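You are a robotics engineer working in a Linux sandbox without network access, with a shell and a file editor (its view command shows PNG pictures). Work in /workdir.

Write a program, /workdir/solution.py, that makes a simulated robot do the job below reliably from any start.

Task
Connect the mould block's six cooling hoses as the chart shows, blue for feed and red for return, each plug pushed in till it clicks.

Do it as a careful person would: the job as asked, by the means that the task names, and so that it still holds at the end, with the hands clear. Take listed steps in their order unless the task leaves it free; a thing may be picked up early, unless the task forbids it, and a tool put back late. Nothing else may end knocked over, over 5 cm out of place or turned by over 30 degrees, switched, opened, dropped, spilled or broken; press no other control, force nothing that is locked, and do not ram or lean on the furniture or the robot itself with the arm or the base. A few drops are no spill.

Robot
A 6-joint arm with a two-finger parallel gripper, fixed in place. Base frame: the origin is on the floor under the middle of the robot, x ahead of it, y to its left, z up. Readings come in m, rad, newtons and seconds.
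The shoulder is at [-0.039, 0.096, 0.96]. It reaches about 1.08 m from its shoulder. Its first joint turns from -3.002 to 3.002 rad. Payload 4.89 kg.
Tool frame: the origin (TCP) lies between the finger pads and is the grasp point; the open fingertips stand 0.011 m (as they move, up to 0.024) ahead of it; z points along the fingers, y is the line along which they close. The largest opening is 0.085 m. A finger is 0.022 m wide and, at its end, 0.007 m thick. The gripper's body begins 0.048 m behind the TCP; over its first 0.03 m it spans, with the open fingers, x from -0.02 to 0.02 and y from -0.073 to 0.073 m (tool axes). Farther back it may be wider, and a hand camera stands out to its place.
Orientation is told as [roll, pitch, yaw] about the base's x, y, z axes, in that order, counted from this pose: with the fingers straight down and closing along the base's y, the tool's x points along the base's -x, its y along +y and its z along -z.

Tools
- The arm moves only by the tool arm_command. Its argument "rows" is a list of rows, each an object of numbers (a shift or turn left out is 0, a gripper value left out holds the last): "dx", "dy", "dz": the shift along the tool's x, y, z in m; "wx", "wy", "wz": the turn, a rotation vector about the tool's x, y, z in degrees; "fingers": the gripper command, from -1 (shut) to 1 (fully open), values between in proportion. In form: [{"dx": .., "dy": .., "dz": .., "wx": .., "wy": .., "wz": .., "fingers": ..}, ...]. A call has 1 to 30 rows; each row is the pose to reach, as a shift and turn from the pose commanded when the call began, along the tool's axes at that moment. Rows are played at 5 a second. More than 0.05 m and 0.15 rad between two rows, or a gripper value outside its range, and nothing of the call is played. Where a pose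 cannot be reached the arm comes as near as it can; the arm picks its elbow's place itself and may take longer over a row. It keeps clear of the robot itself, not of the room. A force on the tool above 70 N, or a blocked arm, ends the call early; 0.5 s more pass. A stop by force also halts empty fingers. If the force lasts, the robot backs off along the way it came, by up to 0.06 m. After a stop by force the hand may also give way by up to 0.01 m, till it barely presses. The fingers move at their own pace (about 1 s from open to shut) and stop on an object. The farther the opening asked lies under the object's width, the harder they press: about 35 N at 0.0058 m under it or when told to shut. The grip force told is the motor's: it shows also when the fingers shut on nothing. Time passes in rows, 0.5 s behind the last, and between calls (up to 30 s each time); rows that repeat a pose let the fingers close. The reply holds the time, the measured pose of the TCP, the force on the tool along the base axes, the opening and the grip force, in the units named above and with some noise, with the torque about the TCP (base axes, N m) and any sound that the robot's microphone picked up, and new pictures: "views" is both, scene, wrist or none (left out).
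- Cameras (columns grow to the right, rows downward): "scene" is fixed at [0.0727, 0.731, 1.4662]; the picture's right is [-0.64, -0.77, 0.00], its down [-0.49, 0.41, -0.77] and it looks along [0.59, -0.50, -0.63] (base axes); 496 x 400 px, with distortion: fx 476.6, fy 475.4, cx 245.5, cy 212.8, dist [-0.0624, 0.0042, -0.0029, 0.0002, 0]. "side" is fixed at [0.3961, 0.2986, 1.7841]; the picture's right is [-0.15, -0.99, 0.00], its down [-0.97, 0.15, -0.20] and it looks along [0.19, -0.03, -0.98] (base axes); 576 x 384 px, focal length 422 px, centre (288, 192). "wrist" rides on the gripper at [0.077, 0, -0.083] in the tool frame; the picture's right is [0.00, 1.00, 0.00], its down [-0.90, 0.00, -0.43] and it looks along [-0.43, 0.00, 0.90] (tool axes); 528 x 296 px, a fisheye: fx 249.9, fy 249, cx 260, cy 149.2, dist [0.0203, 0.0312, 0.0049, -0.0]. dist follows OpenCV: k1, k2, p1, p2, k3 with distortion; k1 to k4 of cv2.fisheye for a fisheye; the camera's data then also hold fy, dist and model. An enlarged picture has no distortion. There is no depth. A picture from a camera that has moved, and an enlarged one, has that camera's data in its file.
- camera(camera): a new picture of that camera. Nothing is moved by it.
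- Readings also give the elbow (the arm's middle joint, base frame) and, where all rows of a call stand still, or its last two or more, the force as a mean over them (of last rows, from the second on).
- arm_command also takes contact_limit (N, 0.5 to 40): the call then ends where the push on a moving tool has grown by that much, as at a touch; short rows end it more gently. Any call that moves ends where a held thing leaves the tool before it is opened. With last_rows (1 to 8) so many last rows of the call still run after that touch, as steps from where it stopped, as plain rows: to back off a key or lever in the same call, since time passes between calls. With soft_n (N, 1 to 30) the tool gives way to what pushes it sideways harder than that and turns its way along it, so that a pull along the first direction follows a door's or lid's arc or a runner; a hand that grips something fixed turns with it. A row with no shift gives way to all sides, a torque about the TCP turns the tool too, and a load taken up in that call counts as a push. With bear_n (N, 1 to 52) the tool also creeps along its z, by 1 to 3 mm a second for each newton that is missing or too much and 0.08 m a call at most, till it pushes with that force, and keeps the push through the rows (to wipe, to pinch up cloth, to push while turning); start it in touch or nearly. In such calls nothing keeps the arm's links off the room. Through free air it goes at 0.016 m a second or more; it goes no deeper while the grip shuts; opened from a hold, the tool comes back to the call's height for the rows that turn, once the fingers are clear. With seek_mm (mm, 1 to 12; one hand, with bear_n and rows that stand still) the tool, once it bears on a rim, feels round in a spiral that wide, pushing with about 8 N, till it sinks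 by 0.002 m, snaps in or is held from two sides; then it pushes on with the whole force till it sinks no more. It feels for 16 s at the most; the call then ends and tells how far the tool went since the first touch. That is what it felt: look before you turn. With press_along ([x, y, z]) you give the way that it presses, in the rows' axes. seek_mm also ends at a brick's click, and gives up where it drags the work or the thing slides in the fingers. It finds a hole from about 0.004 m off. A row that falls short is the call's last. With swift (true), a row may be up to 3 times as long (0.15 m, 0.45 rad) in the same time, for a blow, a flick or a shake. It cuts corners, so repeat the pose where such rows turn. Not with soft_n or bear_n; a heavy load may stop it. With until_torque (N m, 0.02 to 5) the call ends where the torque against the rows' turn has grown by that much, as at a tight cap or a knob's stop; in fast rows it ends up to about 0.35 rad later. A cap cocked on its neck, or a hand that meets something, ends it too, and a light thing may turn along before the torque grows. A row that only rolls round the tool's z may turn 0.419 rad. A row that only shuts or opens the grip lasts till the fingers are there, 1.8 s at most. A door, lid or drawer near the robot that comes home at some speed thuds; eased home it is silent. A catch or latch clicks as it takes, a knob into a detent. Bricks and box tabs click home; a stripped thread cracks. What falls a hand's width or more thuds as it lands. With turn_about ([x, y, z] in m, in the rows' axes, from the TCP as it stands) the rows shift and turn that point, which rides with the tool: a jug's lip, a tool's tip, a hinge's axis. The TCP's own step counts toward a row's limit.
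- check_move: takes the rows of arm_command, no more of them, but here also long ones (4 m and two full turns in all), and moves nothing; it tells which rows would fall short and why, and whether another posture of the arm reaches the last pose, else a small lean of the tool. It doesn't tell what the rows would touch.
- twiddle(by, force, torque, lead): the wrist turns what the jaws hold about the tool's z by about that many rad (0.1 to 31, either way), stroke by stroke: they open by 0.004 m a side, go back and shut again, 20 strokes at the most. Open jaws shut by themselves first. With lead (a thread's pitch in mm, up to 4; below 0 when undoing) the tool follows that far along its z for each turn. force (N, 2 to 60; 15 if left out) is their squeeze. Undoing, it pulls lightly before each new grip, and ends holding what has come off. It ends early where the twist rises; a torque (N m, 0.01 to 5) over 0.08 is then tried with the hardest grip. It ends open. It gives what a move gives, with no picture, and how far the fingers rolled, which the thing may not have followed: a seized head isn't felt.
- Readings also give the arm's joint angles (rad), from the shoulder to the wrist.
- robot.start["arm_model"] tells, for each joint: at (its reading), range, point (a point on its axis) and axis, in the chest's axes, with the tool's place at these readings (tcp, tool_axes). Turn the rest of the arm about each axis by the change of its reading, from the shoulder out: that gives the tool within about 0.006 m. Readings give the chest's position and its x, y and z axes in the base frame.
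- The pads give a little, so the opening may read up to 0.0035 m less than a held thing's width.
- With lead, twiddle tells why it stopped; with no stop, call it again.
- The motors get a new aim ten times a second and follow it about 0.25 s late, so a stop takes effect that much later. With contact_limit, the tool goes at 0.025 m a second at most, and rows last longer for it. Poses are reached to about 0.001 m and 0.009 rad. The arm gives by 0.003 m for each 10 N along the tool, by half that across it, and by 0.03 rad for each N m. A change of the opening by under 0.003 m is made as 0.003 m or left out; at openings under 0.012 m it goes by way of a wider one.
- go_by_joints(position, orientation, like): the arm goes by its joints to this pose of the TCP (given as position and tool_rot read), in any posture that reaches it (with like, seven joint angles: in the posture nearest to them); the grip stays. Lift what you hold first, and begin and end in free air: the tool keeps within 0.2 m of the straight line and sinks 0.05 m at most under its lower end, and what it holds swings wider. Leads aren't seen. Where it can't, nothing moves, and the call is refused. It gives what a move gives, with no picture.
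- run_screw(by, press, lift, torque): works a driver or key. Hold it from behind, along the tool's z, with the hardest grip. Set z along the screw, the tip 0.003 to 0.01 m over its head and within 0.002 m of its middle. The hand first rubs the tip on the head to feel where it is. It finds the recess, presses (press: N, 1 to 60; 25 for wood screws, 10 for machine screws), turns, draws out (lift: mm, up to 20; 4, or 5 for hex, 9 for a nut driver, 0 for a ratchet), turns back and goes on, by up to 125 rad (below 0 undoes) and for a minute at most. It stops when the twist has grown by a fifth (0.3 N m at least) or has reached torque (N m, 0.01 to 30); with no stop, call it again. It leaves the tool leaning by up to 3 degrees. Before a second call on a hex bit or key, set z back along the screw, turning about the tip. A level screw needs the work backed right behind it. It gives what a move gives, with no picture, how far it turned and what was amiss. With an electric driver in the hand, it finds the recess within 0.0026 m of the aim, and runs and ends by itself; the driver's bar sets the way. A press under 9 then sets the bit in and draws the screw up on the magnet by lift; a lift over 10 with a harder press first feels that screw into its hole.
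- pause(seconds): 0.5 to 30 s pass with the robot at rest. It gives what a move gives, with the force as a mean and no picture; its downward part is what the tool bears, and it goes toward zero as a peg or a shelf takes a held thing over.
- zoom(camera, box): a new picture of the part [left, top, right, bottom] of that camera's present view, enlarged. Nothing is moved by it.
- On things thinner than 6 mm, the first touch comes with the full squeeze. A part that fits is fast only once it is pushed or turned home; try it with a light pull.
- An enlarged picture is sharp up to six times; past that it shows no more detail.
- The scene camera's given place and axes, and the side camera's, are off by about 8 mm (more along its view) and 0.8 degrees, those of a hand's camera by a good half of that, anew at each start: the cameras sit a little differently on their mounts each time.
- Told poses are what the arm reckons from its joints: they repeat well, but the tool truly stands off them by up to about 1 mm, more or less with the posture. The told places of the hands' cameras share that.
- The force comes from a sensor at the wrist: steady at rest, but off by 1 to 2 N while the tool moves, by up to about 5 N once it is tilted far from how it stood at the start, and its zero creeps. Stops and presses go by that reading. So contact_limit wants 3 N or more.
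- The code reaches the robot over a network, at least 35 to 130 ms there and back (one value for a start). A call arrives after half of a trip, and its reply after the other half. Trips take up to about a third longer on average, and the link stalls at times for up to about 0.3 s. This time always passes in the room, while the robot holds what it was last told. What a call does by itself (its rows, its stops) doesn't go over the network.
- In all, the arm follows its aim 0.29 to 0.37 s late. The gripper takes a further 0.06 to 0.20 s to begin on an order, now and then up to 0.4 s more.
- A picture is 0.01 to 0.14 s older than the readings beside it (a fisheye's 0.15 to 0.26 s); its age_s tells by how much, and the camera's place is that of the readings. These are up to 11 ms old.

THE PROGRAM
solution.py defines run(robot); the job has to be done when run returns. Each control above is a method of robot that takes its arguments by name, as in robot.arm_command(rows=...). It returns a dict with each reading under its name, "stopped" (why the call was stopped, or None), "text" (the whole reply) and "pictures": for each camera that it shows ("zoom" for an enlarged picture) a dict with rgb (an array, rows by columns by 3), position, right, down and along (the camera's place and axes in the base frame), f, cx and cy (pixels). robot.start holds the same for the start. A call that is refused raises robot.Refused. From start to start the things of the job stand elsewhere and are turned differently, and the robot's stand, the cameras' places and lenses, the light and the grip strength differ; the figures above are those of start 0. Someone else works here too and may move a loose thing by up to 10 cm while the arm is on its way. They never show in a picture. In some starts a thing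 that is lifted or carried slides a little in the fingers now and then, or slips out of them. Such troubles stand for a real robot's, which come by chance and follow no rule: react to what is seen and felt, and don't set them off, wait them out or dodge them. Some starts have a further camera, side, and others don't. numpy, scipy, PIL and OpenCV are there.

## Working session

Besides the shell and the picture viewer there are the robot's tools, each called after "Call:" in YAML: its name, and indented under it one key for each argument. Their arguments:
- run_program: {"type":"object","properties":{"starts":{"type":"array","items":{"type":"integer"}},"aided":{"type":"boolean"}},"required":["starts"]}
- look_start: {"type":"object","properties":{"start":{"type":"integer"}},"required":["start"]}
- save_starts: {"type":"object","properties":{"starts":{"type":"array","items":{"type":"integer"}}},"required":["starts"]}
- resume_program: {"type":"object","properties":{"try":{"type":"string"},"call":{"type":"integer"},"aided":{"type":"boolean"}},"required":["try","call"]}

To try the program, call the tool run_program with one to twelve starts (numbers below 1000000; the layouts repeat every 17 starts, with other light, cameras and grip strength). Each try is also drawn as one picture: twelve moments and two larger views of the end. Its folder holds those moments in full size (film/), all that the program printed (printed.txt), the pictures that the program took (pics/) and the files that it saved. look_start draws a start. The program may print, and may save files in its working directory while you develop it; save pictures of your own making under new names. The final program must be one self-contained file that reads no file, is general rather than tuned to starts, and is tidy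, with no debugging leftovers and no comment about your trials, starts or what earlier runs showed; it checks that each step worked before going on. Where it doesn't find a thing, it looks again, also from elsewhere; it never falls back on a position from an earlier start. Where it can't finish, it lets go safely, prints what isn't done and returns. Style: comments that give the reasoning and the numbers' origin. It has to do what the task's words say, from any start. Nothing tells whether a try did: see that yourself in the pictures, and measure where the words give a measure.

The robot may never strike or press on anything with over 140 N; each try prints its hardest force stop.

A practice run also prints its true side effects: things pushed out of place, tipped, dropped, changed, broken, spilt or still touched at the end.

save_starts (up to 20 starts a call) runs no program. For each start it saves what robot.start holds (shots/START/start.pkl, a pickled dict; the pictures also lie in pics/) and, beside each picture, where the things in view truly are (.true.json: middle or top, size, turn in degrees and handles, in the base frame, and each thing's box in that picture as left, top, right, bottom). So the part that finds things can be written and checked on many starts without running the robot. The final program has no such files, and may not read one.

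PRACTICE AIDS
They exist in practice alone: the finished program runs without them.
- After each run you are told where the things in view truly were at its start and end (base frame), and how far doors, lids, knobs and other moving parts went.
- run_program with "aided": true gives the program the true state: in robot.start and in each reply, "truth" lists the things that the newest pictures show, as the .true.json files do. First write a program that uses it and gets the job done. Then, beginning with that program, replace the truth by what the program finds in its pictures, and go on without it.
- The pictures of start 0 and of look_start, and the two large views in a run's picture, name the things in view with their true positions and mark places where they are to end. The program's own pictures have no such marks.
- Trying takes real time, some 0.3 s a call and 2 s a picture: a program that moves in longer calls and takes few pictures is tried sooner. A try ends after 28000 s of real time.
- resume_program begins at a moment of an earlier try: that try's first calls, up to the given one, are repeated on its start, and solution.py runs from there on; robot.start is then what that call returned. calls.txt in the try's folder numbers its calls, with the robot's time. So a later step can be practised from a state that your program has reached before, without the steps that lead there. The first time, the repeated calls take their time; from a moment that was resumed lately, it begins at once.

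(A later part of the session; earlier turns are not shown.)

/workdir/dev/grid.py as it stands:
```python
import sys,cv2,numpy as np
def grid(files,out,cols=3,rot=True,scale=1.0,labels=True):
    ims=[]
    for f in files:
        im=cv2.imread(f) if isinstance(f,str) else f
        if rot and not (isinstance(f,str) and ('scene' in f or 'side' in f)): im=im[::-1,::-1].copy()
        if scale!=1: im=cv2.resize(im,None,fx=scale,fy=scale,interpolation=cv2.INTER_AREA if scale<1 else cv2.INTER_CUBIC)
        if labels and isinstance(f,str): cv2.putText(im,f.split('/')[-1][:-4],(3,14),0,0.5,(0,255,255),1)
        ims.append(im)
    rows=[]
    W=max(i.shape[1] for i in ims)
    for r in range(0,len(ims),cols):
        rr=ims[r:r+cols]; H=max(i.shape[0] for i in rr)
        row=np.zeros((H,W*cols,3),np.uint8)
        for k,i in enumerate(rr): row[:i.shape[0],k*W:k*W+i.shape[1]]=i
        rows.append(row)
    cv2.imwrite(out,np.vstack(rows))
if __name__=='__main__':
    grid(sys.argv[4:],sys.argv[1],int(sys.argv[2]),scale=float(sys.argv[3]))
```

View /workdir/view/g.png

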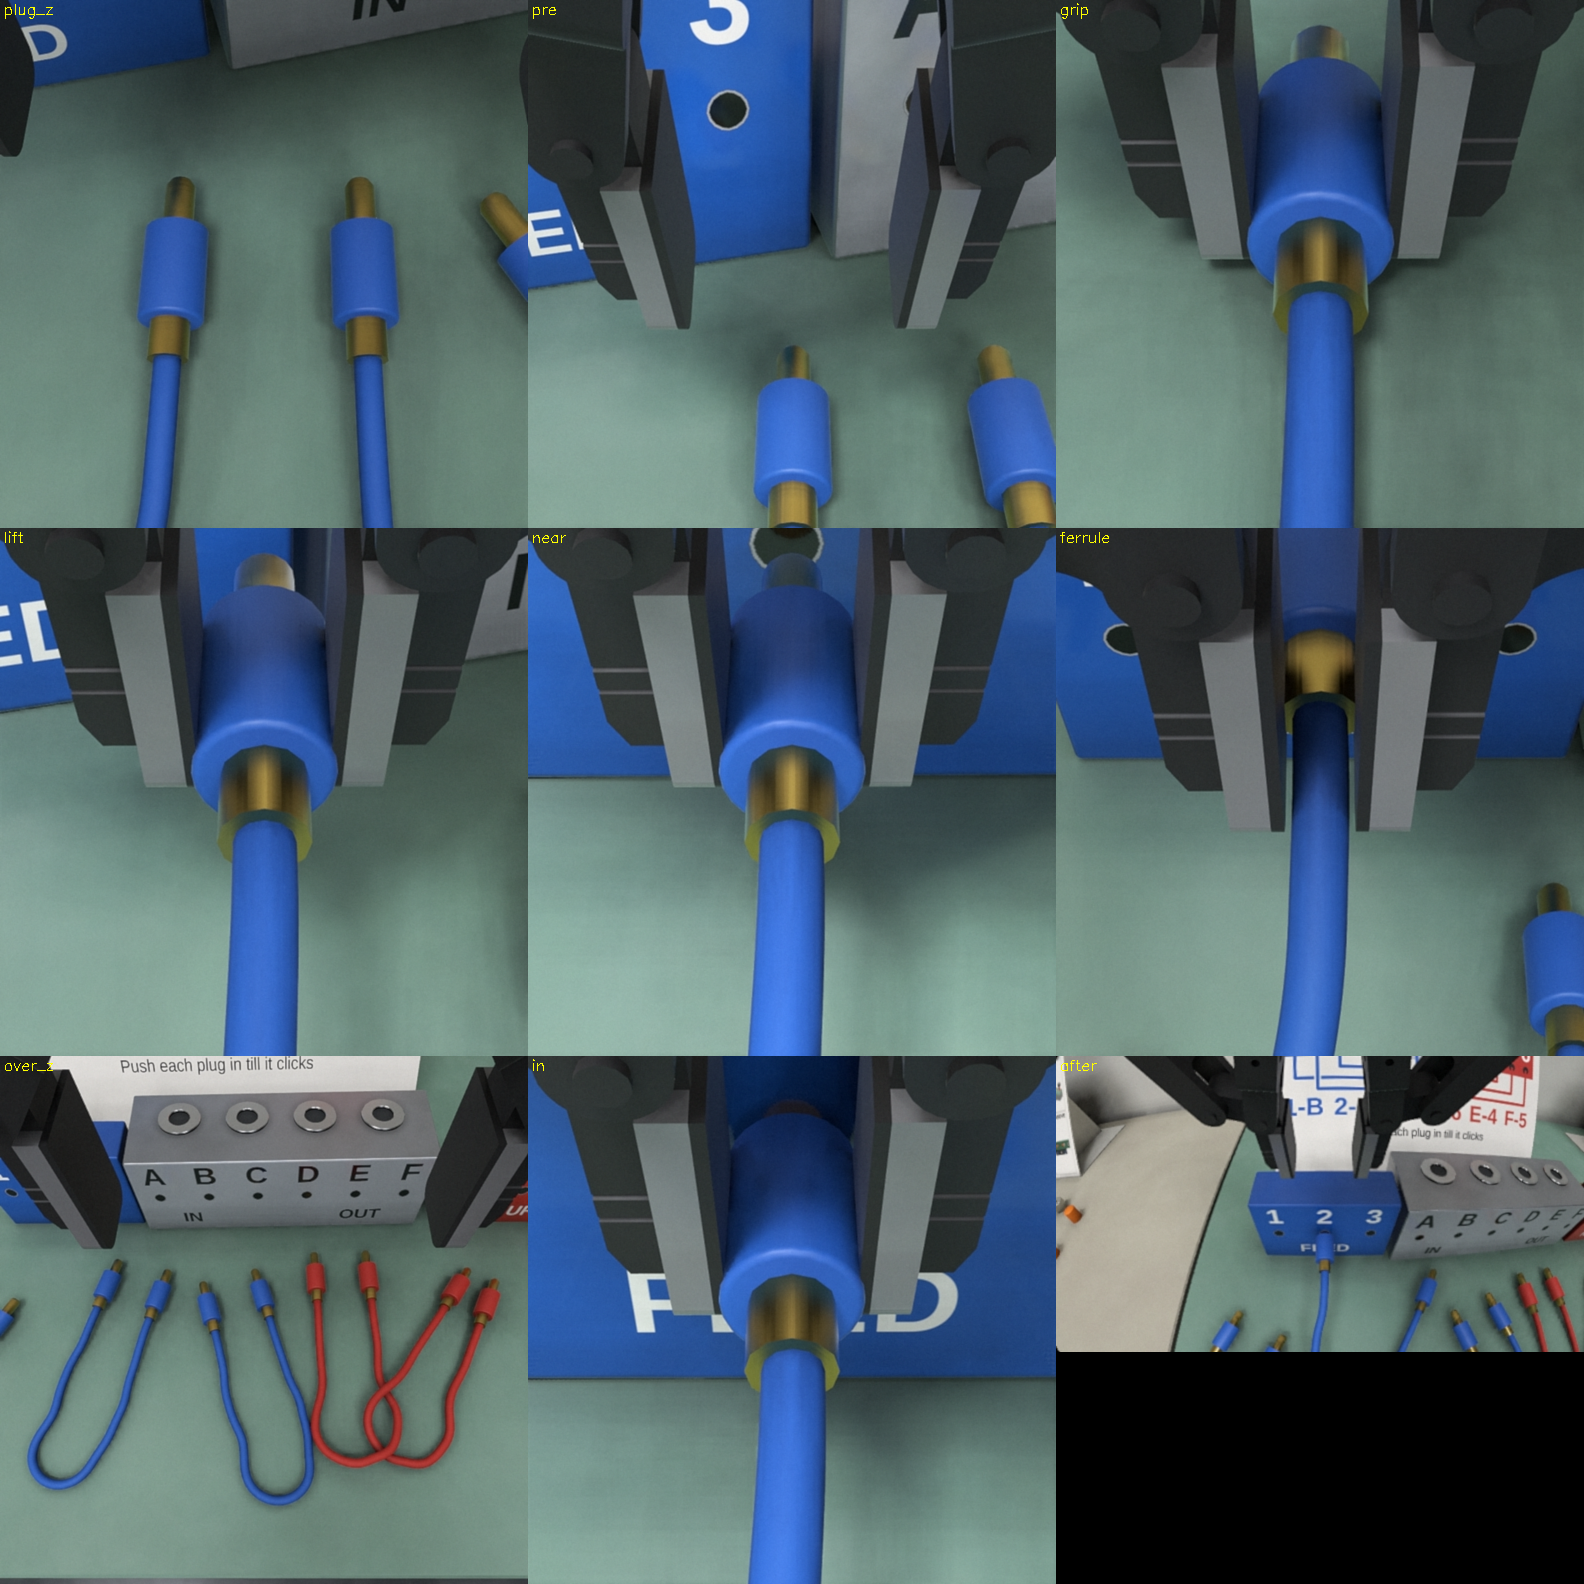

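```bash
cd /workdir; cat dev/e2.py | head -60; cut -c1-260 runs/003_start0/printed.txt | head -30; cut -c1-300 runs/004_start0/printed.txt | head -40; cat runs/004_start0/calls.txt | head -40
```

```text
def look(a,target,yaw,pitch,dist,roll=0):
    R=hand(yaw,pitch)@Rot.from_euler('z',roll).as_matrix()
    cam=np.array(target)-R@np.array([-0.43,0,0.903])*dist
    a.go(cam-R@np.array([0.077,0,-0.083]),R,hold=2)
def run(robot):
    a=Arm(robot)
    a.go([0.55,0.27,1.02],hand(0,0),hold=2)
    a.pic('full_z',box=[0,0,528,296])
    a.pic('mid_z',box=[64,0,464,296])
    a.pic('side_z',box=[0,0,296,296])
    k=0
    for T,yaw,pitch,dist,roll in [([0.765,0.26,0.80],0,0.5,0.27,0),([0.765,0.38,0.80],0.4,0.5,0.27,0),([0.765,0.42,0.80],-0.35,0.5,0.27,0),([0.765,0.42,0.80],0,0.1,0.27,0.5),([0.765,0.26,0.80],0,0.1,0.27,-0.5),([0.765,0.1,0.80],0.35,0.5,0.27,0),([0.765,0.12,0.80],-0.4,0.5,0.27,0)]:
        look(a,T,yaw,pitch,dist,roll)
        a.pic('v%d'%k,box=[130,0,390,200]); k+=1
    look(a,[0.765,0.26,0.785],0,0.6,0.19)
    a.pic('hole',box=[216,105,304,193])
    look(a,[0.765,0.42,0.785],0,0.6,0.19)
    a.pic('hole2',box=[216,105,304,193])
    a.go([0.6,0.27,0.95],hand(0,0),fingers=-0.6,hold=5)
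    a.pic('fing')
    a.pic('fing_z',box=[200,150,320,270])
GO [0.55 0.27 1.02] | t: 3.0 | position: [0.5496, 0.2697, 1.0202] | tool_rot: [0.0, 0.001, 0.002] | ft_force: [0.0, -0.3, -0.7] | mean force: [0.45, -0.68, -0.37] | ft_torque: [0.03, 0.0, 0.02] | width: 0.0852 | finger_force: 0.1 | joint angles: [0.262, 0.164,
PIC full_z [0, 0, 528, 296] {'position': array([0.4734, 0.2693, 1.1042]), 'right': array([-1.3e-03,  1.0e+00,  2.0e-04]), 'down': array([0.9035, 0.0011, 0.4286]), 'along': array([ 4.286e-01,  8.000e-04, -9.035e-01]), 'f': 123.1, 'cx': 263.8, 'cy': 263.8, 'age_
PIC mid_z [64, 0, 464, 296] {'position': array([0.4734, 0.2693, 1.1042]), 'right': array([-1.3e-03,  1.0e+00,  2.0e-04]), 'down': array([0.9035, 0.0011, 0.4286]), 'along': array([ 4.286e-01,  8.000e-04, -9.035e-01]), 'f': 233.8, 'cx': 256.0, 'cy': 265.8, 'age_
PIC side_z [0, 0, 296, 296] {'position': array([0.4734, 0.2693, 1.1042]), 'right': array([-1.3e-03,  1.0e+00,  2.0e-04]), 'down': array([0.9035, 0.0011, 0.4286]), 'along': array([ 4.286e-01,  8.000e-04, -9.035e-01]), 'f': 265.3, 'cx': 473.8, 'cy': 266.5, 'age_
GO [0.6536 0.26   0.9224] | t: 5.4 | position: [0.6536, 0.2595, 0.9228] | tool_rot: [0.0, -0.497, 0.004] | ft_force: [0.1, -0.5, -0.8] | mean force: [1.15, -0.35, 0.2] | ft_torque: [0.1, -0.05, 0.05] | width: 0.0852 | finger_force: 0.1 | joint angles: [0.248, 
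PIC v0 [130, 0, 390, 200] {'position': array([0.5464, 0.2587, 0.9601]), 'right': array([-0.0033,  1.    ,  0.0011]), 'down': array([0.5885, 0.001 , 0.8085]), 'along': array([ 0.8085,  0.0033, -0.5885]), 'f': 411.6, 'cx': 263.8, 'cy': 369.4, 'age_s': 0.238, 'rg
GO [0.6624 0.3366 0.9224] | t: 7.5 | position: [0.6623, 0.3363, 0.9224] | tool_rot: [-0.002, -0.499, 0.397] | ft_force: [-0.6, -1.1, 0.1] | mean force: [-0.02, -0.49, -0.18] | ft_torque: [0.17, -0.1, 0.08] | width: 0.0852 | finger_force: 0.0 | joint angles: [0
PIC v1 [130, 0, 390, 200] {'position': array([0.5637, 0.2945, 0.9595]), 'right': array([-3.859e-01,  9.226e-01, -4.000e-04]), 'down': array([0.5414, 0.2268, 0.8096]), 'along': array([ 0.747 ,  0.3123, -0.5869]), 'f': 411.6, 'cx': 263.8, 'cy': 369.4, 'age_s': 0
GO [0.6603 0.4582 0.9224] | t: 10.1 | position: [0.6601, 0.4578, 0.9221] | tool_rot: [0.002, -0.498, -0.347] | ft_force: [0.9, -0.9, -0.3] | mean force: [1.09, -0.49, -0.23] | ft_torque: [0.14, 0.06, 0.04] | width: 0.0852 | finger_force: 0.0 | joint angles: [0
PIC v2 [130, 0, 390, 200] {'position': array([0.5597, 0.494 , 0.9591]), 'right': array([0.3392, 0.9407, 0.002 ]), 'down': array([ 0.5527, -0.201 ,  0.8088]), 'along': array([ 0.7612, -0.2732, -0.588 ]), 'f': 411.6, 'cx': 263.8, 'cy': 369.4, 'age_s': 0.233, 'rg
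GO [0.7148 0.4387 0.9566] | t: 12.1 | position: [0.7145, 0.4382, 0.957] | tool_rot: [0.047, -0.086, -0.502] | ft_force: [0.4, -0.6, -0.2] | mean force: [0.04, -0.5, -0.24] | ft_torque: [0.1, 0.06, 0.02] | width: 0.0852 | finger_force: 0.2 | joint angles: [0.43
PIC v3 [130, 0, 390, 200] {'position': array([0.6397, 0.4746, 1.0339]), 'right': array([0.4779, 0.8772, 0.0475]), 'down': array([ 0.746 , -0.4338,  0.5053]), 'along': array([ 0.4638, -0.206 , -0.8617]), 'f': 411.6, 'cx': 263.8, 'cy': 369.4, 'age_s': 0.224, 'rg
GO [0.7148 0.2413 0.9566] | t: 15.1 | position: [0.7146, 0.241, 0.9568] | tool_rot: [-0.05, -0.089, 0.501] | ft_force: [0.4, -0.4, -0.4] | mean force: [0.43, -0.82, -0.54] | ft_torque: [0.07, 0.04, 0.03] | width: 0.0852 | finger_force: 0.2 | joint angles: [0.1
PIC v4 [130, 0, 390, 200] {'position': array([0.6392, 0.2035, 1.0332]), 'right': array([-0.4764,  0.8779, -0.0486]), 'down': array([0.7443, 0.4321, 0.5092]), 'along': array([ 0.468 ,  0.2064, -0.8593]), 'f': 411.6, 'cx': 263.8, 'cy': 369.4, 'age_s': 0.242, 'rg
GO [0.6603 0.0618 0.9224] | t: 17.3 | position: [0.6601, 0.0617, 0.9229] | tool_rot: [0.0, -0.497, 0.348] | ft_force: [0.7, -0.5, 0.0] | mean force: [0.03, -1.01, 0.43] | ft_torque: [0.09, 0.06, 0.07] | width: 0.0852 | finger_force: 0.1 | joint angles: [-0.23,
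PIC v5 [130, 0, 390, 200] {'position': array([0.5597, 0.025 , 0.9599]), 'right': array([-3.406e-01,  9.402e-01,  5.000e-04]), 'down': array([0.5526, 0.1997, 0.8092]), 'along': array([ 0.7607,  0.2759, -0.5876]), 'f': 411.6, 'cx': 263.8, 'cy': 369.4, 'age_s': 0
GO [0.6624 0.1634 0.9224] | t: 19.9 | position: [0.662, 0.1637, 0.9223] | tool_rot: [0.0, -0.501, -0.398] | ft_force: [1.0, 0.3, 0.0] | mean force: [1.19, 0.03, -0.08] | ft_torque: [-0.01, 0.1, -0.03] | width: 0.0852 | finger_force: 0.1 | joint angles: [0.148,
PIC v6 [130, 0, 390, 200] {'position': array([0.5632, 0.2049, 0.9592]), 'right': array([3.881e-01, 9.216e-01, 4.000e-04]), 'down': array([ 0.5393, -0.2275,  0.8109]), 'along': array([ 0.7474, -0.3145, -0.5853]), 'f': 411.6, 'cx': 263.8, 'cy': 369.4, 'age_s': 0
GO [0.7111 0.26   0.8554] | t: 22.0 | position: [0.7109, 0.2603, 0.8555] | tool_rot: [-0.005, -0.599, 0.004] | ft_force: [0.7, -1.0, -0.8] | mean force: [1.24, 0.15, -0.38] | ft_torque: [0.15, -0.02, 0.1] | width: 0.0852 | finger_force: 0.0 | joint angles: [0.
PIC hole [216, 105, 304, 193] {'position': array([0.601 , 0.2597, 0.8814]), 'right': array([-0.0014,  1.    , -0.003 ]), 'down': array([0.503 , 0.0034, 0.8642]), 'along': array([ 8.643e-01, -3.000e-04, -5.030e-01]), 'f': 1464.5, 'cx': 263.8, 'cy': 264.9, 'age_
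GO [0.7111 0.42   0.8554] | t: 24.0 | position: [0.7106, 0.4195, 0.8556] | tool_rot: [0.0, -0.602, 0.0] | ft_force: [0.4, -0.5, 0.1] | mean force: [0.94, 0.21, -0.14] | ft_torque: [0.11, 0.02, 0.06] | width: 0.0852 | finger_force: 0.0 | joint angles: [0.482, 0
PIC hole2 [216, 105, 304, 193] {'position': array([0.6007, 0.4192, 0.8815]), 'right': array([5.e-04, 1.e+00, 1.e-03]), 'down': array([ 0.5009, -0.001 ,  0.8655]), 'along': array([ 8.655e-01,  1.000e-04, -5.009e-01]), 'f': 1464.5, 'cx': 263.8, 'cy': 264.9, 'age
GO [0.6  0.27 0.95] | t: 27.0 | position: [0.5996, 0.2699, 0.9504] | tool_rot: [0.002, 0.0, 0.003] | ft_force: [-0.2, 0.0, 0.1] | mean force: [-0.51, -0.41, 0.05] | ft_torque: [0.0, -0.02, 0.01] | width: 0.0172 | finger_force: 0.1 | joint angles: [0.239, 0.323
PIC fing None {'position': array([0.5231, 0.269 , 1.034 ]), 'right': array([-0.0028,  1.    ,  0.003 ]), 'down': array([0.9028, 0.0012, 0.4302]), 'along': array([ 0.4302,  0.0039, -0.9028]), 'f': 249.9, 'cx': 260.0, 'cy': 149.2, 'fy': 249.0, 'dist': array([ 0.
PIC fing_z [200, 150, 320, 270] {'position': array([0.5231, 0.269 , 1.034 ]), 'right': array([-0.0028,  1.    ,  0.0031]), 'down': array([0.9028, 0.0012, 0.4302]), 'along': array([ 0.4302,  0.0039, -0.9028]), 'f': 996.7, 'cx': 263.8, 'cy': -3.6, 'age_s': 0.251
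GO [0.6  0.4  0.95] | t: 2.7 | position: [0.6, 0.3994, 0.9496] | tool_rot: [-0.002, 0.005, 0.002] | ft_force: [0.2, -0.6, -0.3] | ft_torque: [0.08, 0.01, 0.0] | width: 0.0852 | finger_force: 0.1 | joint angles: [0.436, 0.478, 0.0, 1.473, 1.944, 1.571, 0.435] | elbow: [0.234, 0.089, 1.3371] | joints 
GO [0.6736 0.4279 0.8159] | t: 4.5 | position: [0.673, 0.4276, 0.8161] | tool_rot: [0.002, -0.258, -0.229] | ft_force: [0.7, -0.5, 0.2] | ft_torque: [0.08, 0.11, 0.01] | width: 0.0356 | finger_force: 0.0 | joint angles: [0.483, 0.745, 0.0, 1.491, 2.433, 1.738, 0.696] | elbow: [0.312, 0.1399, 1.272] 
PIC pre [180, 110, 340, 270] {'position': array([0.5802, 0.449 , 0.8776]), 'right': array([0.2272, 0.9739, 0.0022]), 'down': array([ 0.7429, -0.1748,  0.6462]), 'along': array([ 0.6297, -0.1451, -0.7631]), 'f': 739.3, 'cx': 263.8, 'cy': 124.4, 'age_s': 0.229, 'rgb': (528, 528, 3)} 2.96 times; it has
GO [0.6736 0.4279 0.7739] | t: 5.9 | position: [0.6731, 0.4278, 0.7739] | tool_rot: [0.002, -0.258, -0.229] | ft_force: [0.6, -0.6, -0.2] | ft_torque: [0.09, 0.08, 0.04] | width: 0.0356 | finger_force: 0.0 | joint angles: [0.483, 0.81, 0.0, 1.503, 2.512, 1.737, 0.696] | elbow: [0.3289, 0.1489, 1.253
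GO [0.6736 0.4279 0.7579] | t: 8.2 | position: [0.6734, 0.428, 0.764] | tool_rot: [0.0, -0.258, -0.229] | ft_force: [0.1, -0.9, 0.6] | ft_torque: [0.11, -0.02, 0.03] | width: 0.0356 | finger_force: 0.2 | joint angles: [0.483, 0.826, 0.0, 1.503, 2.527, 1.738, 0.696] | elbow: [0.333, 0.151, 1.2479] | 
GO [0.6736 0.4279 0.7659] | t: 9.5 | position: [0.6733, 0.4276, 0.7662] | tool_rot: [0.002, -0.258, -0.229] | ft_force: [0.3, -0.6, 0.1] | mean force: [0.35, -0.72, 0.15] | ft_torque: [0.09, 0.04, 0.03] | width: 0.0356 | finger_force: 0.1 | joint angles: [0.483, 0.822, 0.0, 1.504, 2.525, 1.737, 0.69
GO [0.6736 0.4279 0.7659] | t: 11.7 | position: [0.6733, 0.4277, 0.7663] | tool_rot: [0.002, -0.258, -0.229] | ft_force: [0.8, -0.5, 0.4] | mean force: [0.53, -0.66, 0.43] | ft_torque: [0.09, 0.08, 0.02] | width: 0.0168 | finger_force: 35.3 | joint angles: [0.483, 0.822, 0.0, 1.504, 2.524, 1.737, 0.
PIC grip [200, 110, 320, 230] {'position': array([0.5804, 0.4489, 0.8279]), 'right': array([0.227 , 0.9739, 0.0025]), 'down': array([ 0.7427, -0.1748,  0.6465]), 'along': array([ 0.63  , -0.1448, -0.763 ]), 'f': 1044.3, 'cx': 263.8, 'cy': 169.5, 'age_s': 0.25, 'rgb': (528, 528, 3)} 4.18 times; it ha
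GO [0.6736 0.4279 0.8159] | t: 13.3 | position: [0.6735, 0.4276, 0.8161] | tool_rot: [0.002, -0.258, -0.229] | ft_force: [0.4, -0.2, -0.9] | mean force: [0.07, -0.37, -0.38] | ft_torque: [0.05, 0.01, 0.0] | width: 0.0168 | finger_force: 35.1 | joint angles: [0.483, 0.745, 0.0, 1.491, 2.435, 1.738, 0
PIC lift [200, 110, 320, 230] {'position': array([0.5803, 0.449 , 0.8775]), 'right': array([0.227 , 0.9739, 0.0028]), 'down': array([ 0.7423, -0.1748,  0.647 ]), 'along': array([ 0.6305, -0.1448, -0.7625]), 'f': 1044.3, 'cx': 263.8, 'cy': 169.5, 'age_s': 0.23, 'rgb': (528, 528, 3)} 4.18 times; it ha
PIC scene_lift [100, 220, 260, 380] {'position': array([0.0727, 0.731 , 1.4662]), 'right': array([-0.6405, -0.7679,  0.    ]), 'down': array([-0.4871,  0.4063, -0.7731]), 'along': array([ 0.5937, -0.4952, -0.6343]), 'f': 1149.8, 'cx': 408.6, 'cy': -17.4, 'age_s': 0.078, 'rgb': (394, 496, 3)} 2.41 ti
GO [0.7153 0.4694 0.8052] | t: 15.2 | position: [0.7153, 0.4691, 0.8055] | tool_rot: [0.002, -0.258, 0.002] | ft_force: [0.2, -0.8, -1.1] | mean force: [0.7, -0.39, -0.64] | ft_torque: [0.14, -0.02, 0.04] | width: 0.0168 | finger_force: 34.6 | joint angles: [0.49, 0.862, 0.0, 1.306, 2.398, 1.689, 0.
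PIC near [200, 110, 320, 230] {'position': array([0.6203, 0.4681, 0.8669]), 'right': array([-0.003 ,  1.    ,  0.0032]), 'down': array([7.629e-01, 2.000e-04, 6.465e-01]), 'along': array([ 0.6465,  0.0045, -0.7629]), 'f': 1044.3, 'cx': 263.8, 'cy': 169.5, 'age_s': 0.248, 'rgb': (528, 528, 3)} 4.18 ti
    [0.662, 0.564, 0.748] 65.0 90 [0.74, 0.757]
    [0.641, 0.519, 0.748] 65.0 90 [0.74, 0.757]
    [0.724, 0.469, 0.788] 90.0 90 [0.779, 0.796]
    [0.696, 0.364, 0.749] 63.0 90 [0.738, 0.759]
    [0.657, 0.33, 0.748] 106.0 90 [0.74, 0.757]
    [0.671, 0.282, 0.748] 106.0 90 [0.74, 0.757]
GO [0.7193 0.4694 0.8052] | t: 16.6 | position: [0.7188, 0.4687, 0.8054] | tool_rot: [0.002, -0.258, 0.002] | ft_force: [0.7, -0.3, -0.5] | mean force: [0.49, -0.43, -0.72] | ft_torque: [0.06, 0.07, 0.02] | width: 0.0168 | finger_force: 34.9 | joint angles: [0.487, 0.867, 0.0, 1.295, 2.393, 1.688, 0
GO [0.7208 0.4694 0.8052] | t: 18.0 | position: [0.7208, 0.469, 0.8051] | tool_rot: [0.002, -0.258, 0.002] | ft_force: [-0.5, -0.6, -0.6] | mean force: [-0.37, -0.54, -0.37] | ft_torque: [0.09, -0.09, 0.02] | width: 0.0168 | finger_force: 34.9 | joint angles: [0.487, 0.871, 0.0, 1.288, 2.389, 1.688,
GO [0.7223 0.4694 0.8052] | t: 19.3 | position: [0.7223, 0.4695, 0.805] | tool_rot: [0.002, -0.258, 0.002] | ft_force: [0.9, -0.4, -1.0] | mean force: [0.52, -0.43, -0.78] | ft_torque: [0.06, 0.09, 0.02] | width: 0.0168 | finger_force: 34.4 | joint angles: [0.485, 0.874, 0.0, 1.283, 2.388, 1.688, 0.
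GO [0.7238 0.4694 0.8052] | t: 20.7 | position: [0.7235, 0.4695, 0.8048] | tool_rot: [0.002, -0.258, 0.002] | ft_force: [0.4, 0.5, -0.7] | mean force: [0.52, 0.32, -0.7] | ft_torque: [-0.06, 0.0, -0.02] | width: 0.0168 | finger_force: 34.7 | joint angles: [0.485, 0.876, 0.0, 1.278, 2.384, 1.688, 0.4
PIC in3 [200, 110, 320, 230] {'position': array([0.6284, 0.4687, 0.866 ]), 'right': array([-0.0028,  1.    ,  0.003 ]), 'down': array([7.629e-01, 1.000e-04, 6.465e-01]), 'along': array([ 0.6465,  0.0042, -0.7629]), 'f': 1044.3, 'cx': 263.8, 'cy': 169.5, 'age_s': 0.225, 'rgb': (528, 528, 3)} 4.18 tim
GO [0.7253 0.4694 0.8052] | t: 22.1 | position: [0.7239, 0.4691, 0.8055] | tool_rot: [0.002, -0.256, 0.003] | ft_force: [-0.4, 1.3, -1.5] | mean force: [-0.34, 0.78, -1.14] | ft_torque: [-0.04, -0.02, 0.01] | width: 0.0168 | finger_force: 34.8 | joint angles: [0.483, 0.876, 0.0, 1.276, 2.382, 1.686,
GO [0.7268 0.4694 0.8052] | t: 23.4 | position: [0.7261, 0.4698, 0.8055] | tool_rot: [0.002, -0.256, 0.003] | ft_force: [-1.9, 0.3, -0.7] | mean force: [-1.77, 0.37, -0.96] | ft_torque: [0.13, 0.02, 0.05] | width: 0.0168 | finger_force: 34.2 | joint angles: [0.483, 0.88, 0.0, 1.269, 2.379, 1.686, 0.
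GO [0.7283 0.4694 0.8052] | t: 24.8 | position: [0.7271, 0.47, 0.8057] | tool_rot: [0.003, -0.254, 0.003] | ft_force: [-5.3, 0.6, -0.1] | mean force: [-4.8, 0.38, -0.53] | ft_torque: [0.08, -0.05, 0.03] | width: 0.0168 | finger_force: 35.1 | joint angles: [0.483, 0.881, 0.0, 1.264, 2.374, 1.684, 0.4
GO [0.7298 0.4694 0.8052] | t: 26.1 | position: [0.7276, 0.47, 0.8057] | tool_rot: [0.002, -0.254, 0.003] | ft_force: [-6.4, 0.2, -0.3] | mean force: [-6.19, 0.14, -0.37] | ft_torque: [0.14, 0.0, 0.04] | width: 0.0168 | finger_force: 34.6 | joint angles: [0.482, 0.883, 0.0, 1.26, 2.372, 1.684, 0.466
GO [0.7313 0.4694 0.8052] | t: 27.4 | position: [0.728, 0.4698, 0.8055] | tool_rot: [0.003, -0.253, 0.005] | ft_force: [-7.9, 1.1, -0.4] | mean force: [-7.8, 1.01, -0.29] | ft_torque: [0.15, 0.02, 0.08] | width: 0.0168 | finger_force: 34.6 | joint angles: [0.482, 0.883, 0.0, 1.258, 2.37, 1.682, 0.46
PIC in8 [200, 110, 320, 230] {'position': array([0.6333, 0.4687, 0.8678]), 'right': array([-0.0061,  1.    ,  0.004 ]), 'down': array([0.7665, 0.0021, 0.6422]), 'along': array([ 0.6422,  0.007 , -0.7665]), 'f': 1044.3, 'cx': 263.8, 'cy': 169.5, 'age_s': 0.245, 'rgb': (528, 528, 3)} 4.18 times; it ha
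GO [0.7328 0.4694 0.8052] | t: 28.9 | position: [0.7307, 0.4699, 0.8058] | tool_rot: [0.003, -0.256, 0.004] | ft_force: [-3.8, 0.3, -0.5] | mean force: [-3.51, 0.51, -0.62] | ft_torque: [0.18, -0.05, 0.08] | width: 0.0168 | finger_force: 35.0 | joint angles: [0.48, 0.888, 0.0, 1.251, 2.37, 1.684, 0.
GO [0.7343 0.4694 0.8052] | t: 30.2 | position: [0.7321, 0.4697, 0.8056] | tool_rot: [0.003, -0.255, 0.005] | ft_force: [-5.3, 1.3, -0.3] | mean force: [-5.03, 1.06, -0.57] | ft_torque: [0.23, 0.05, 0.11] | width: 0.0168 | finger_force: 35.2 | joint angles: [0.48, 0.89, 0.0, 1.248, 2.367, 1.682, 0.4
GO [0.7358 0.4694 0.8052] | t: 31.5 | position: [0.7325, 0.4697, 0.8056] | tool_rot: [0.003, -0.253, 0.005] | ft_force: [-7.4, 0.9, -0.2] | mean force: [-7.26, 1.01, -0.23] | ft_torque: [0.26, 0.06, 0.12] | width: 0.0168 | finger_force: 35.3 | joint angles: [0.478, 0.89, 0.0, 1.244, 2.363, 1.682, 0.
GO [0.7373 0.4694 0.8052] | t: 32.9 | position: [0.7331, 0.4697, 0.8057] | tool_rot: [0.001, -0.251, 0.004] | ft_force: [-10.8, -1.5, 1.5] | mean force: [-10.44, -1.28, 1.56] | ft_torque: [0.16, 0.06, 0.03] | width: 0.0168 | finger_force: 34.8 | joint angles: [0.48, 0.894, 0.0, 1.239, 2.358, 1.684, 
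GO [0.7388 0.4694 0.8052] | t: 34.2 | position: [0.7337, 0.4702, 0.8058] | tool_rot: [0.0, -0.249, 0.003] | ft_force: [-14.2, -2.3, 1.9] | mean force: [-13.68, -2.04, 1.85] | ft_torque: [0.1, 0.13, -0.01] | width: 0.0168 | finger_force: 35.2 | joint angles: [0.478, 0.895, 0.0, 1.234, 2.351, 1.684, 0
PIC in [200, 110, 320, 230] {'position': array([0.639 , 0.4692, 0.8681]), 'right': array([-0.0033,  1.    ,  0.0011]), 'down': array([0.7686, 0.0019, 0.6397]), 'along': array([ 0.6397,  0.003 , -0.7686]), 'f': 1044.3, 'cx': 263.8, 'cy': 169.5, 'age_s': 0.229, 'rgb': (528, 528, 3)} 4.18 times; it has
    [0.662, 0.564, 0.748] 65.0 90 [0.74, 0.757]
    [0.641, 0.519, 0.748] 65.0 90 [0.74, 0.757]
    [0.742, 0.47, 0.788] 90.0 90 [0.779, 0.797]
    [0.708, 0.362, 0.749] 60.0 90 [0.738, 0.759]
1 2.7 s arm_command
2 4.5 s arm_command
3 4.5 s zoom
4 5.9 s arm_command
5 8.2 s arm_command
6 9.5 s arm_command
7 11.7 s arm_command
8 11.7 s zoom
9 13.3 s arm_command
10 13.3 s zoom
11 13.4 s zoom
12 15.2 s arm_command
13 15.2 s zoom
14 15.3 s camera
15 16.6 s arm_command
16 18.0 s arm_command
17 19.3 s arm_command
18 20.7 s arm_command
19 20.7 s zoom
20 22.1 s arm_command
21 23.4 s arm_command
22 24.8 s arm_command
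23 26.1 s arm_command
24 27.4 s arm_command
25 27.5 s zoom
26 28.9 s arm_command
27 30.2 s arm_command
28 31.5 s arm_command
29 32.9 s arm_command
30 34.2 s arm_command
31 34.3 s zoom
32 34.4 s camera
33 37.0 s arm_command
34 38.9 s arm_command
35 39.0 s camera
36 39.0 s zoom
```

```bash
cd /workdir; python3 dev/grid.py view/g.png 3 1.0 runs/003_start0/v0.png runs/003_start0/v2.png runs/003_start0/v4.png runs/002_start0/front_z.png runs/002_start0/scene_z.png runs/003_start0/full_z.png runs/002_start0/front.png runs/002_start0/over.png; python3 - <<'E'
import pickle,numpy as np
np.set_printoptions(precision=3,suppress=True,linewidth=200)
for s in range(17):
    d=pickle.load(open(f'/workdir/shots/{s}/start.pkl','rb'))
    P=d['pictures']['wrist']
    from scipy.spatial.transform import Rotation as Rot
    R=Rot.from_euler('xyz',d['tool_rot']).as_matrix()@np.diag([-1,1,-1.])
    print(s,np.array(d['position']),np.array(d['tool_rot']),np.array(d['chest position']),R.T@(np.array(P['position'])-d['position']),R.T@P['along'],P['rgb'].shape,round(P['f']),round(P['cx']),round(P['cy']),d['arm_model']['joints'][0]['point'] if 'joints' in d['arm_model'] else '')
print(d['arm_model'])
E
```

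```text
0 [0.232 0.37  1.093] [-0.002  0.001  0.002] [ 0.   -0.    0.96] [ 0.076 -0.    -0.084] [-0.43   0.001  0.903] (296, 528, 3) 250 260 149 
1 [0.553 0.123 1.102] [0. 0. 0.] [-0.    0.    0.96] [ 0.077 -0.001 -0.083] [-0.432 -0.001  0.902] (296, 528, 3) 250 260 149 
2 [0.559 0.019 1.062] [ 0.002  0.002 -0.002] [-0.   -0.    0.96] [ 0.077 -0.001 -0.084] [-0.43   0.     0.903] (296, 528, 3) 250 260 149 
3 [ 0.493 -0.201  1.038] [0.    0.    0.002] [0.   0.   0.96] [ 0.077  0.001 -0.084] [-0.429 -0.002  0.903] (296, 528, 3) 250 260 149 
4 [0.532 0.179 1.032] [0. 0. 0.] [0.   0.   0.96] [ 0.077  0.    -0.084] [-0.431  0.001  0.902] (296, 528, 3) 250 260 149 
5 [ 0.48  -0.207  1.052] [-0.002  0.     0.002] [0.   0.   0.96] [ 0.076 -0.    -0.084] [-0.429 -0.001  0.903] (296, 528, 3) 250 260 149 
6 [0.467 0.384 1.049] [ 0.002 -0.003  0.002] [-0.   -0.    0.96] [ 0.077  0.001 -0.084] [-0.431 -0.002  0.902] (296, 528, 3) 250 260 149 
7 [0.298 0.423 1.082] [0. 0. 0.] [-0.   -0.    0.96] [ 0.076 -0.    -0.084] [-0.429  0.001  0.903] (296, 528, 3) 250 260 149 
8 [0.545 0.132 1.028] [0.    0.    0.002] [0.   0.   0.96] [ 0.077 -0.    -0.084] [-0.431  0.     0.902] (296, 528, 3) 250 260 149 
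9 [ 0.481 -0.241  1.039] [0. 0. 0.] [ 0.   -0.    0.96] [ 0.077  0.    -0.084] [-0.43   0.002  0.903] (296, 528, 3) 250 260 149 
10 [0.51  0.039 1.095] [0. 0. 0.] [ 0.   -0.    0.96] [ 0.076  0.    -0.084] [-0.431 -0.001  0.902] (296, 528, 3) 250 260 149 
11 [ 0.522 -0.179  1.05 ] [0.002 0.    0.   ] [-0.   -0.    0.96] [ 0.077 -0.001 -0.084] [-0.429 -0.     0.903] (296, 528, 3) 250 260 149 
12 [0.559 0.043 1.052] [0.002 0.002 0.   ] [-0.   -0.    0.96] [ 0.078  0.    -0.083] [-0.432 -0.001  0.902] (296, 528, 3) 250 260 149 
13 [0.433 0.256 1.124] [ 0.    -0.002  0.   ] [ 0.   -0.    0.96] [ 0.077 -0.    -0.084] [-0.431  0.001  0.902] (296, 528, 3) 250 260 149 
14 [ 0.551 -0.106  1.092] [0. 0. 0.] [0.   0.   0.96] [ 0.077  0.    -0.084] [-0.43   0.     0.903] (296, 528, 3) 250 260 149 
15 [0.545 0.17  1.085] [0. 0. 0.] [-0.   -0.    0.96] [ 0.077  0.001 -0.084] [-0.43  -0.     0.903] (296, 528, 3) 250 260 149 
16 [0.308 0.331 1.116] [0. 0. 0.] [0.   0.   0.96] [ 0.077  0.001 -0.084] [-0.431 -0.001  0.902] (296, 528, 3) 250 260 149 
{'at': [0.5962, -0.23859, 0.0, 1.84691, 1.6078, 1.5708, 0.59655], 'range': [[-2.96706, 2.96706], [-1.65806, 1.95477], [0.0, 0.0], [0.03491, 2.86234], [-1.15192, 4.76475], [-2.96706, 2.96706], [-3.05433, 3.05433]], 'point': [[0.06, 0.0, 0.0], [-0.0175, 0.1142, 0.0], [-0.0175, 0.1142, 0.0], [-0.027, -0.0506, 0.413], [0.2971, 0.1694, 0.3983], [0.2258, 0.2744, 0.3983], [0.3084, 0.3306, 0.2982]], 'axis': [[0.0, 0.0, 1.0], [-0.5616, 0.8274, 0.0], [0.0, 0.0, 0.0], [-0.5616, 0.8274, 0.0], [0.5616, -0.8274, 0.0], [-0.8274, -0.5616, 0.0005], [-0.0005, -0.0002, -1.0]], 'slides': [False, False, False, False, False, False, False], 'tcp': [0.3084, 0.3306, 0.1562], 'tool_axes': [[-1.0, 0.0003, 0.0005], [0.0003, 1.0, -0.0002], [-0.0005, -0.0002, -1.0]]}
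```

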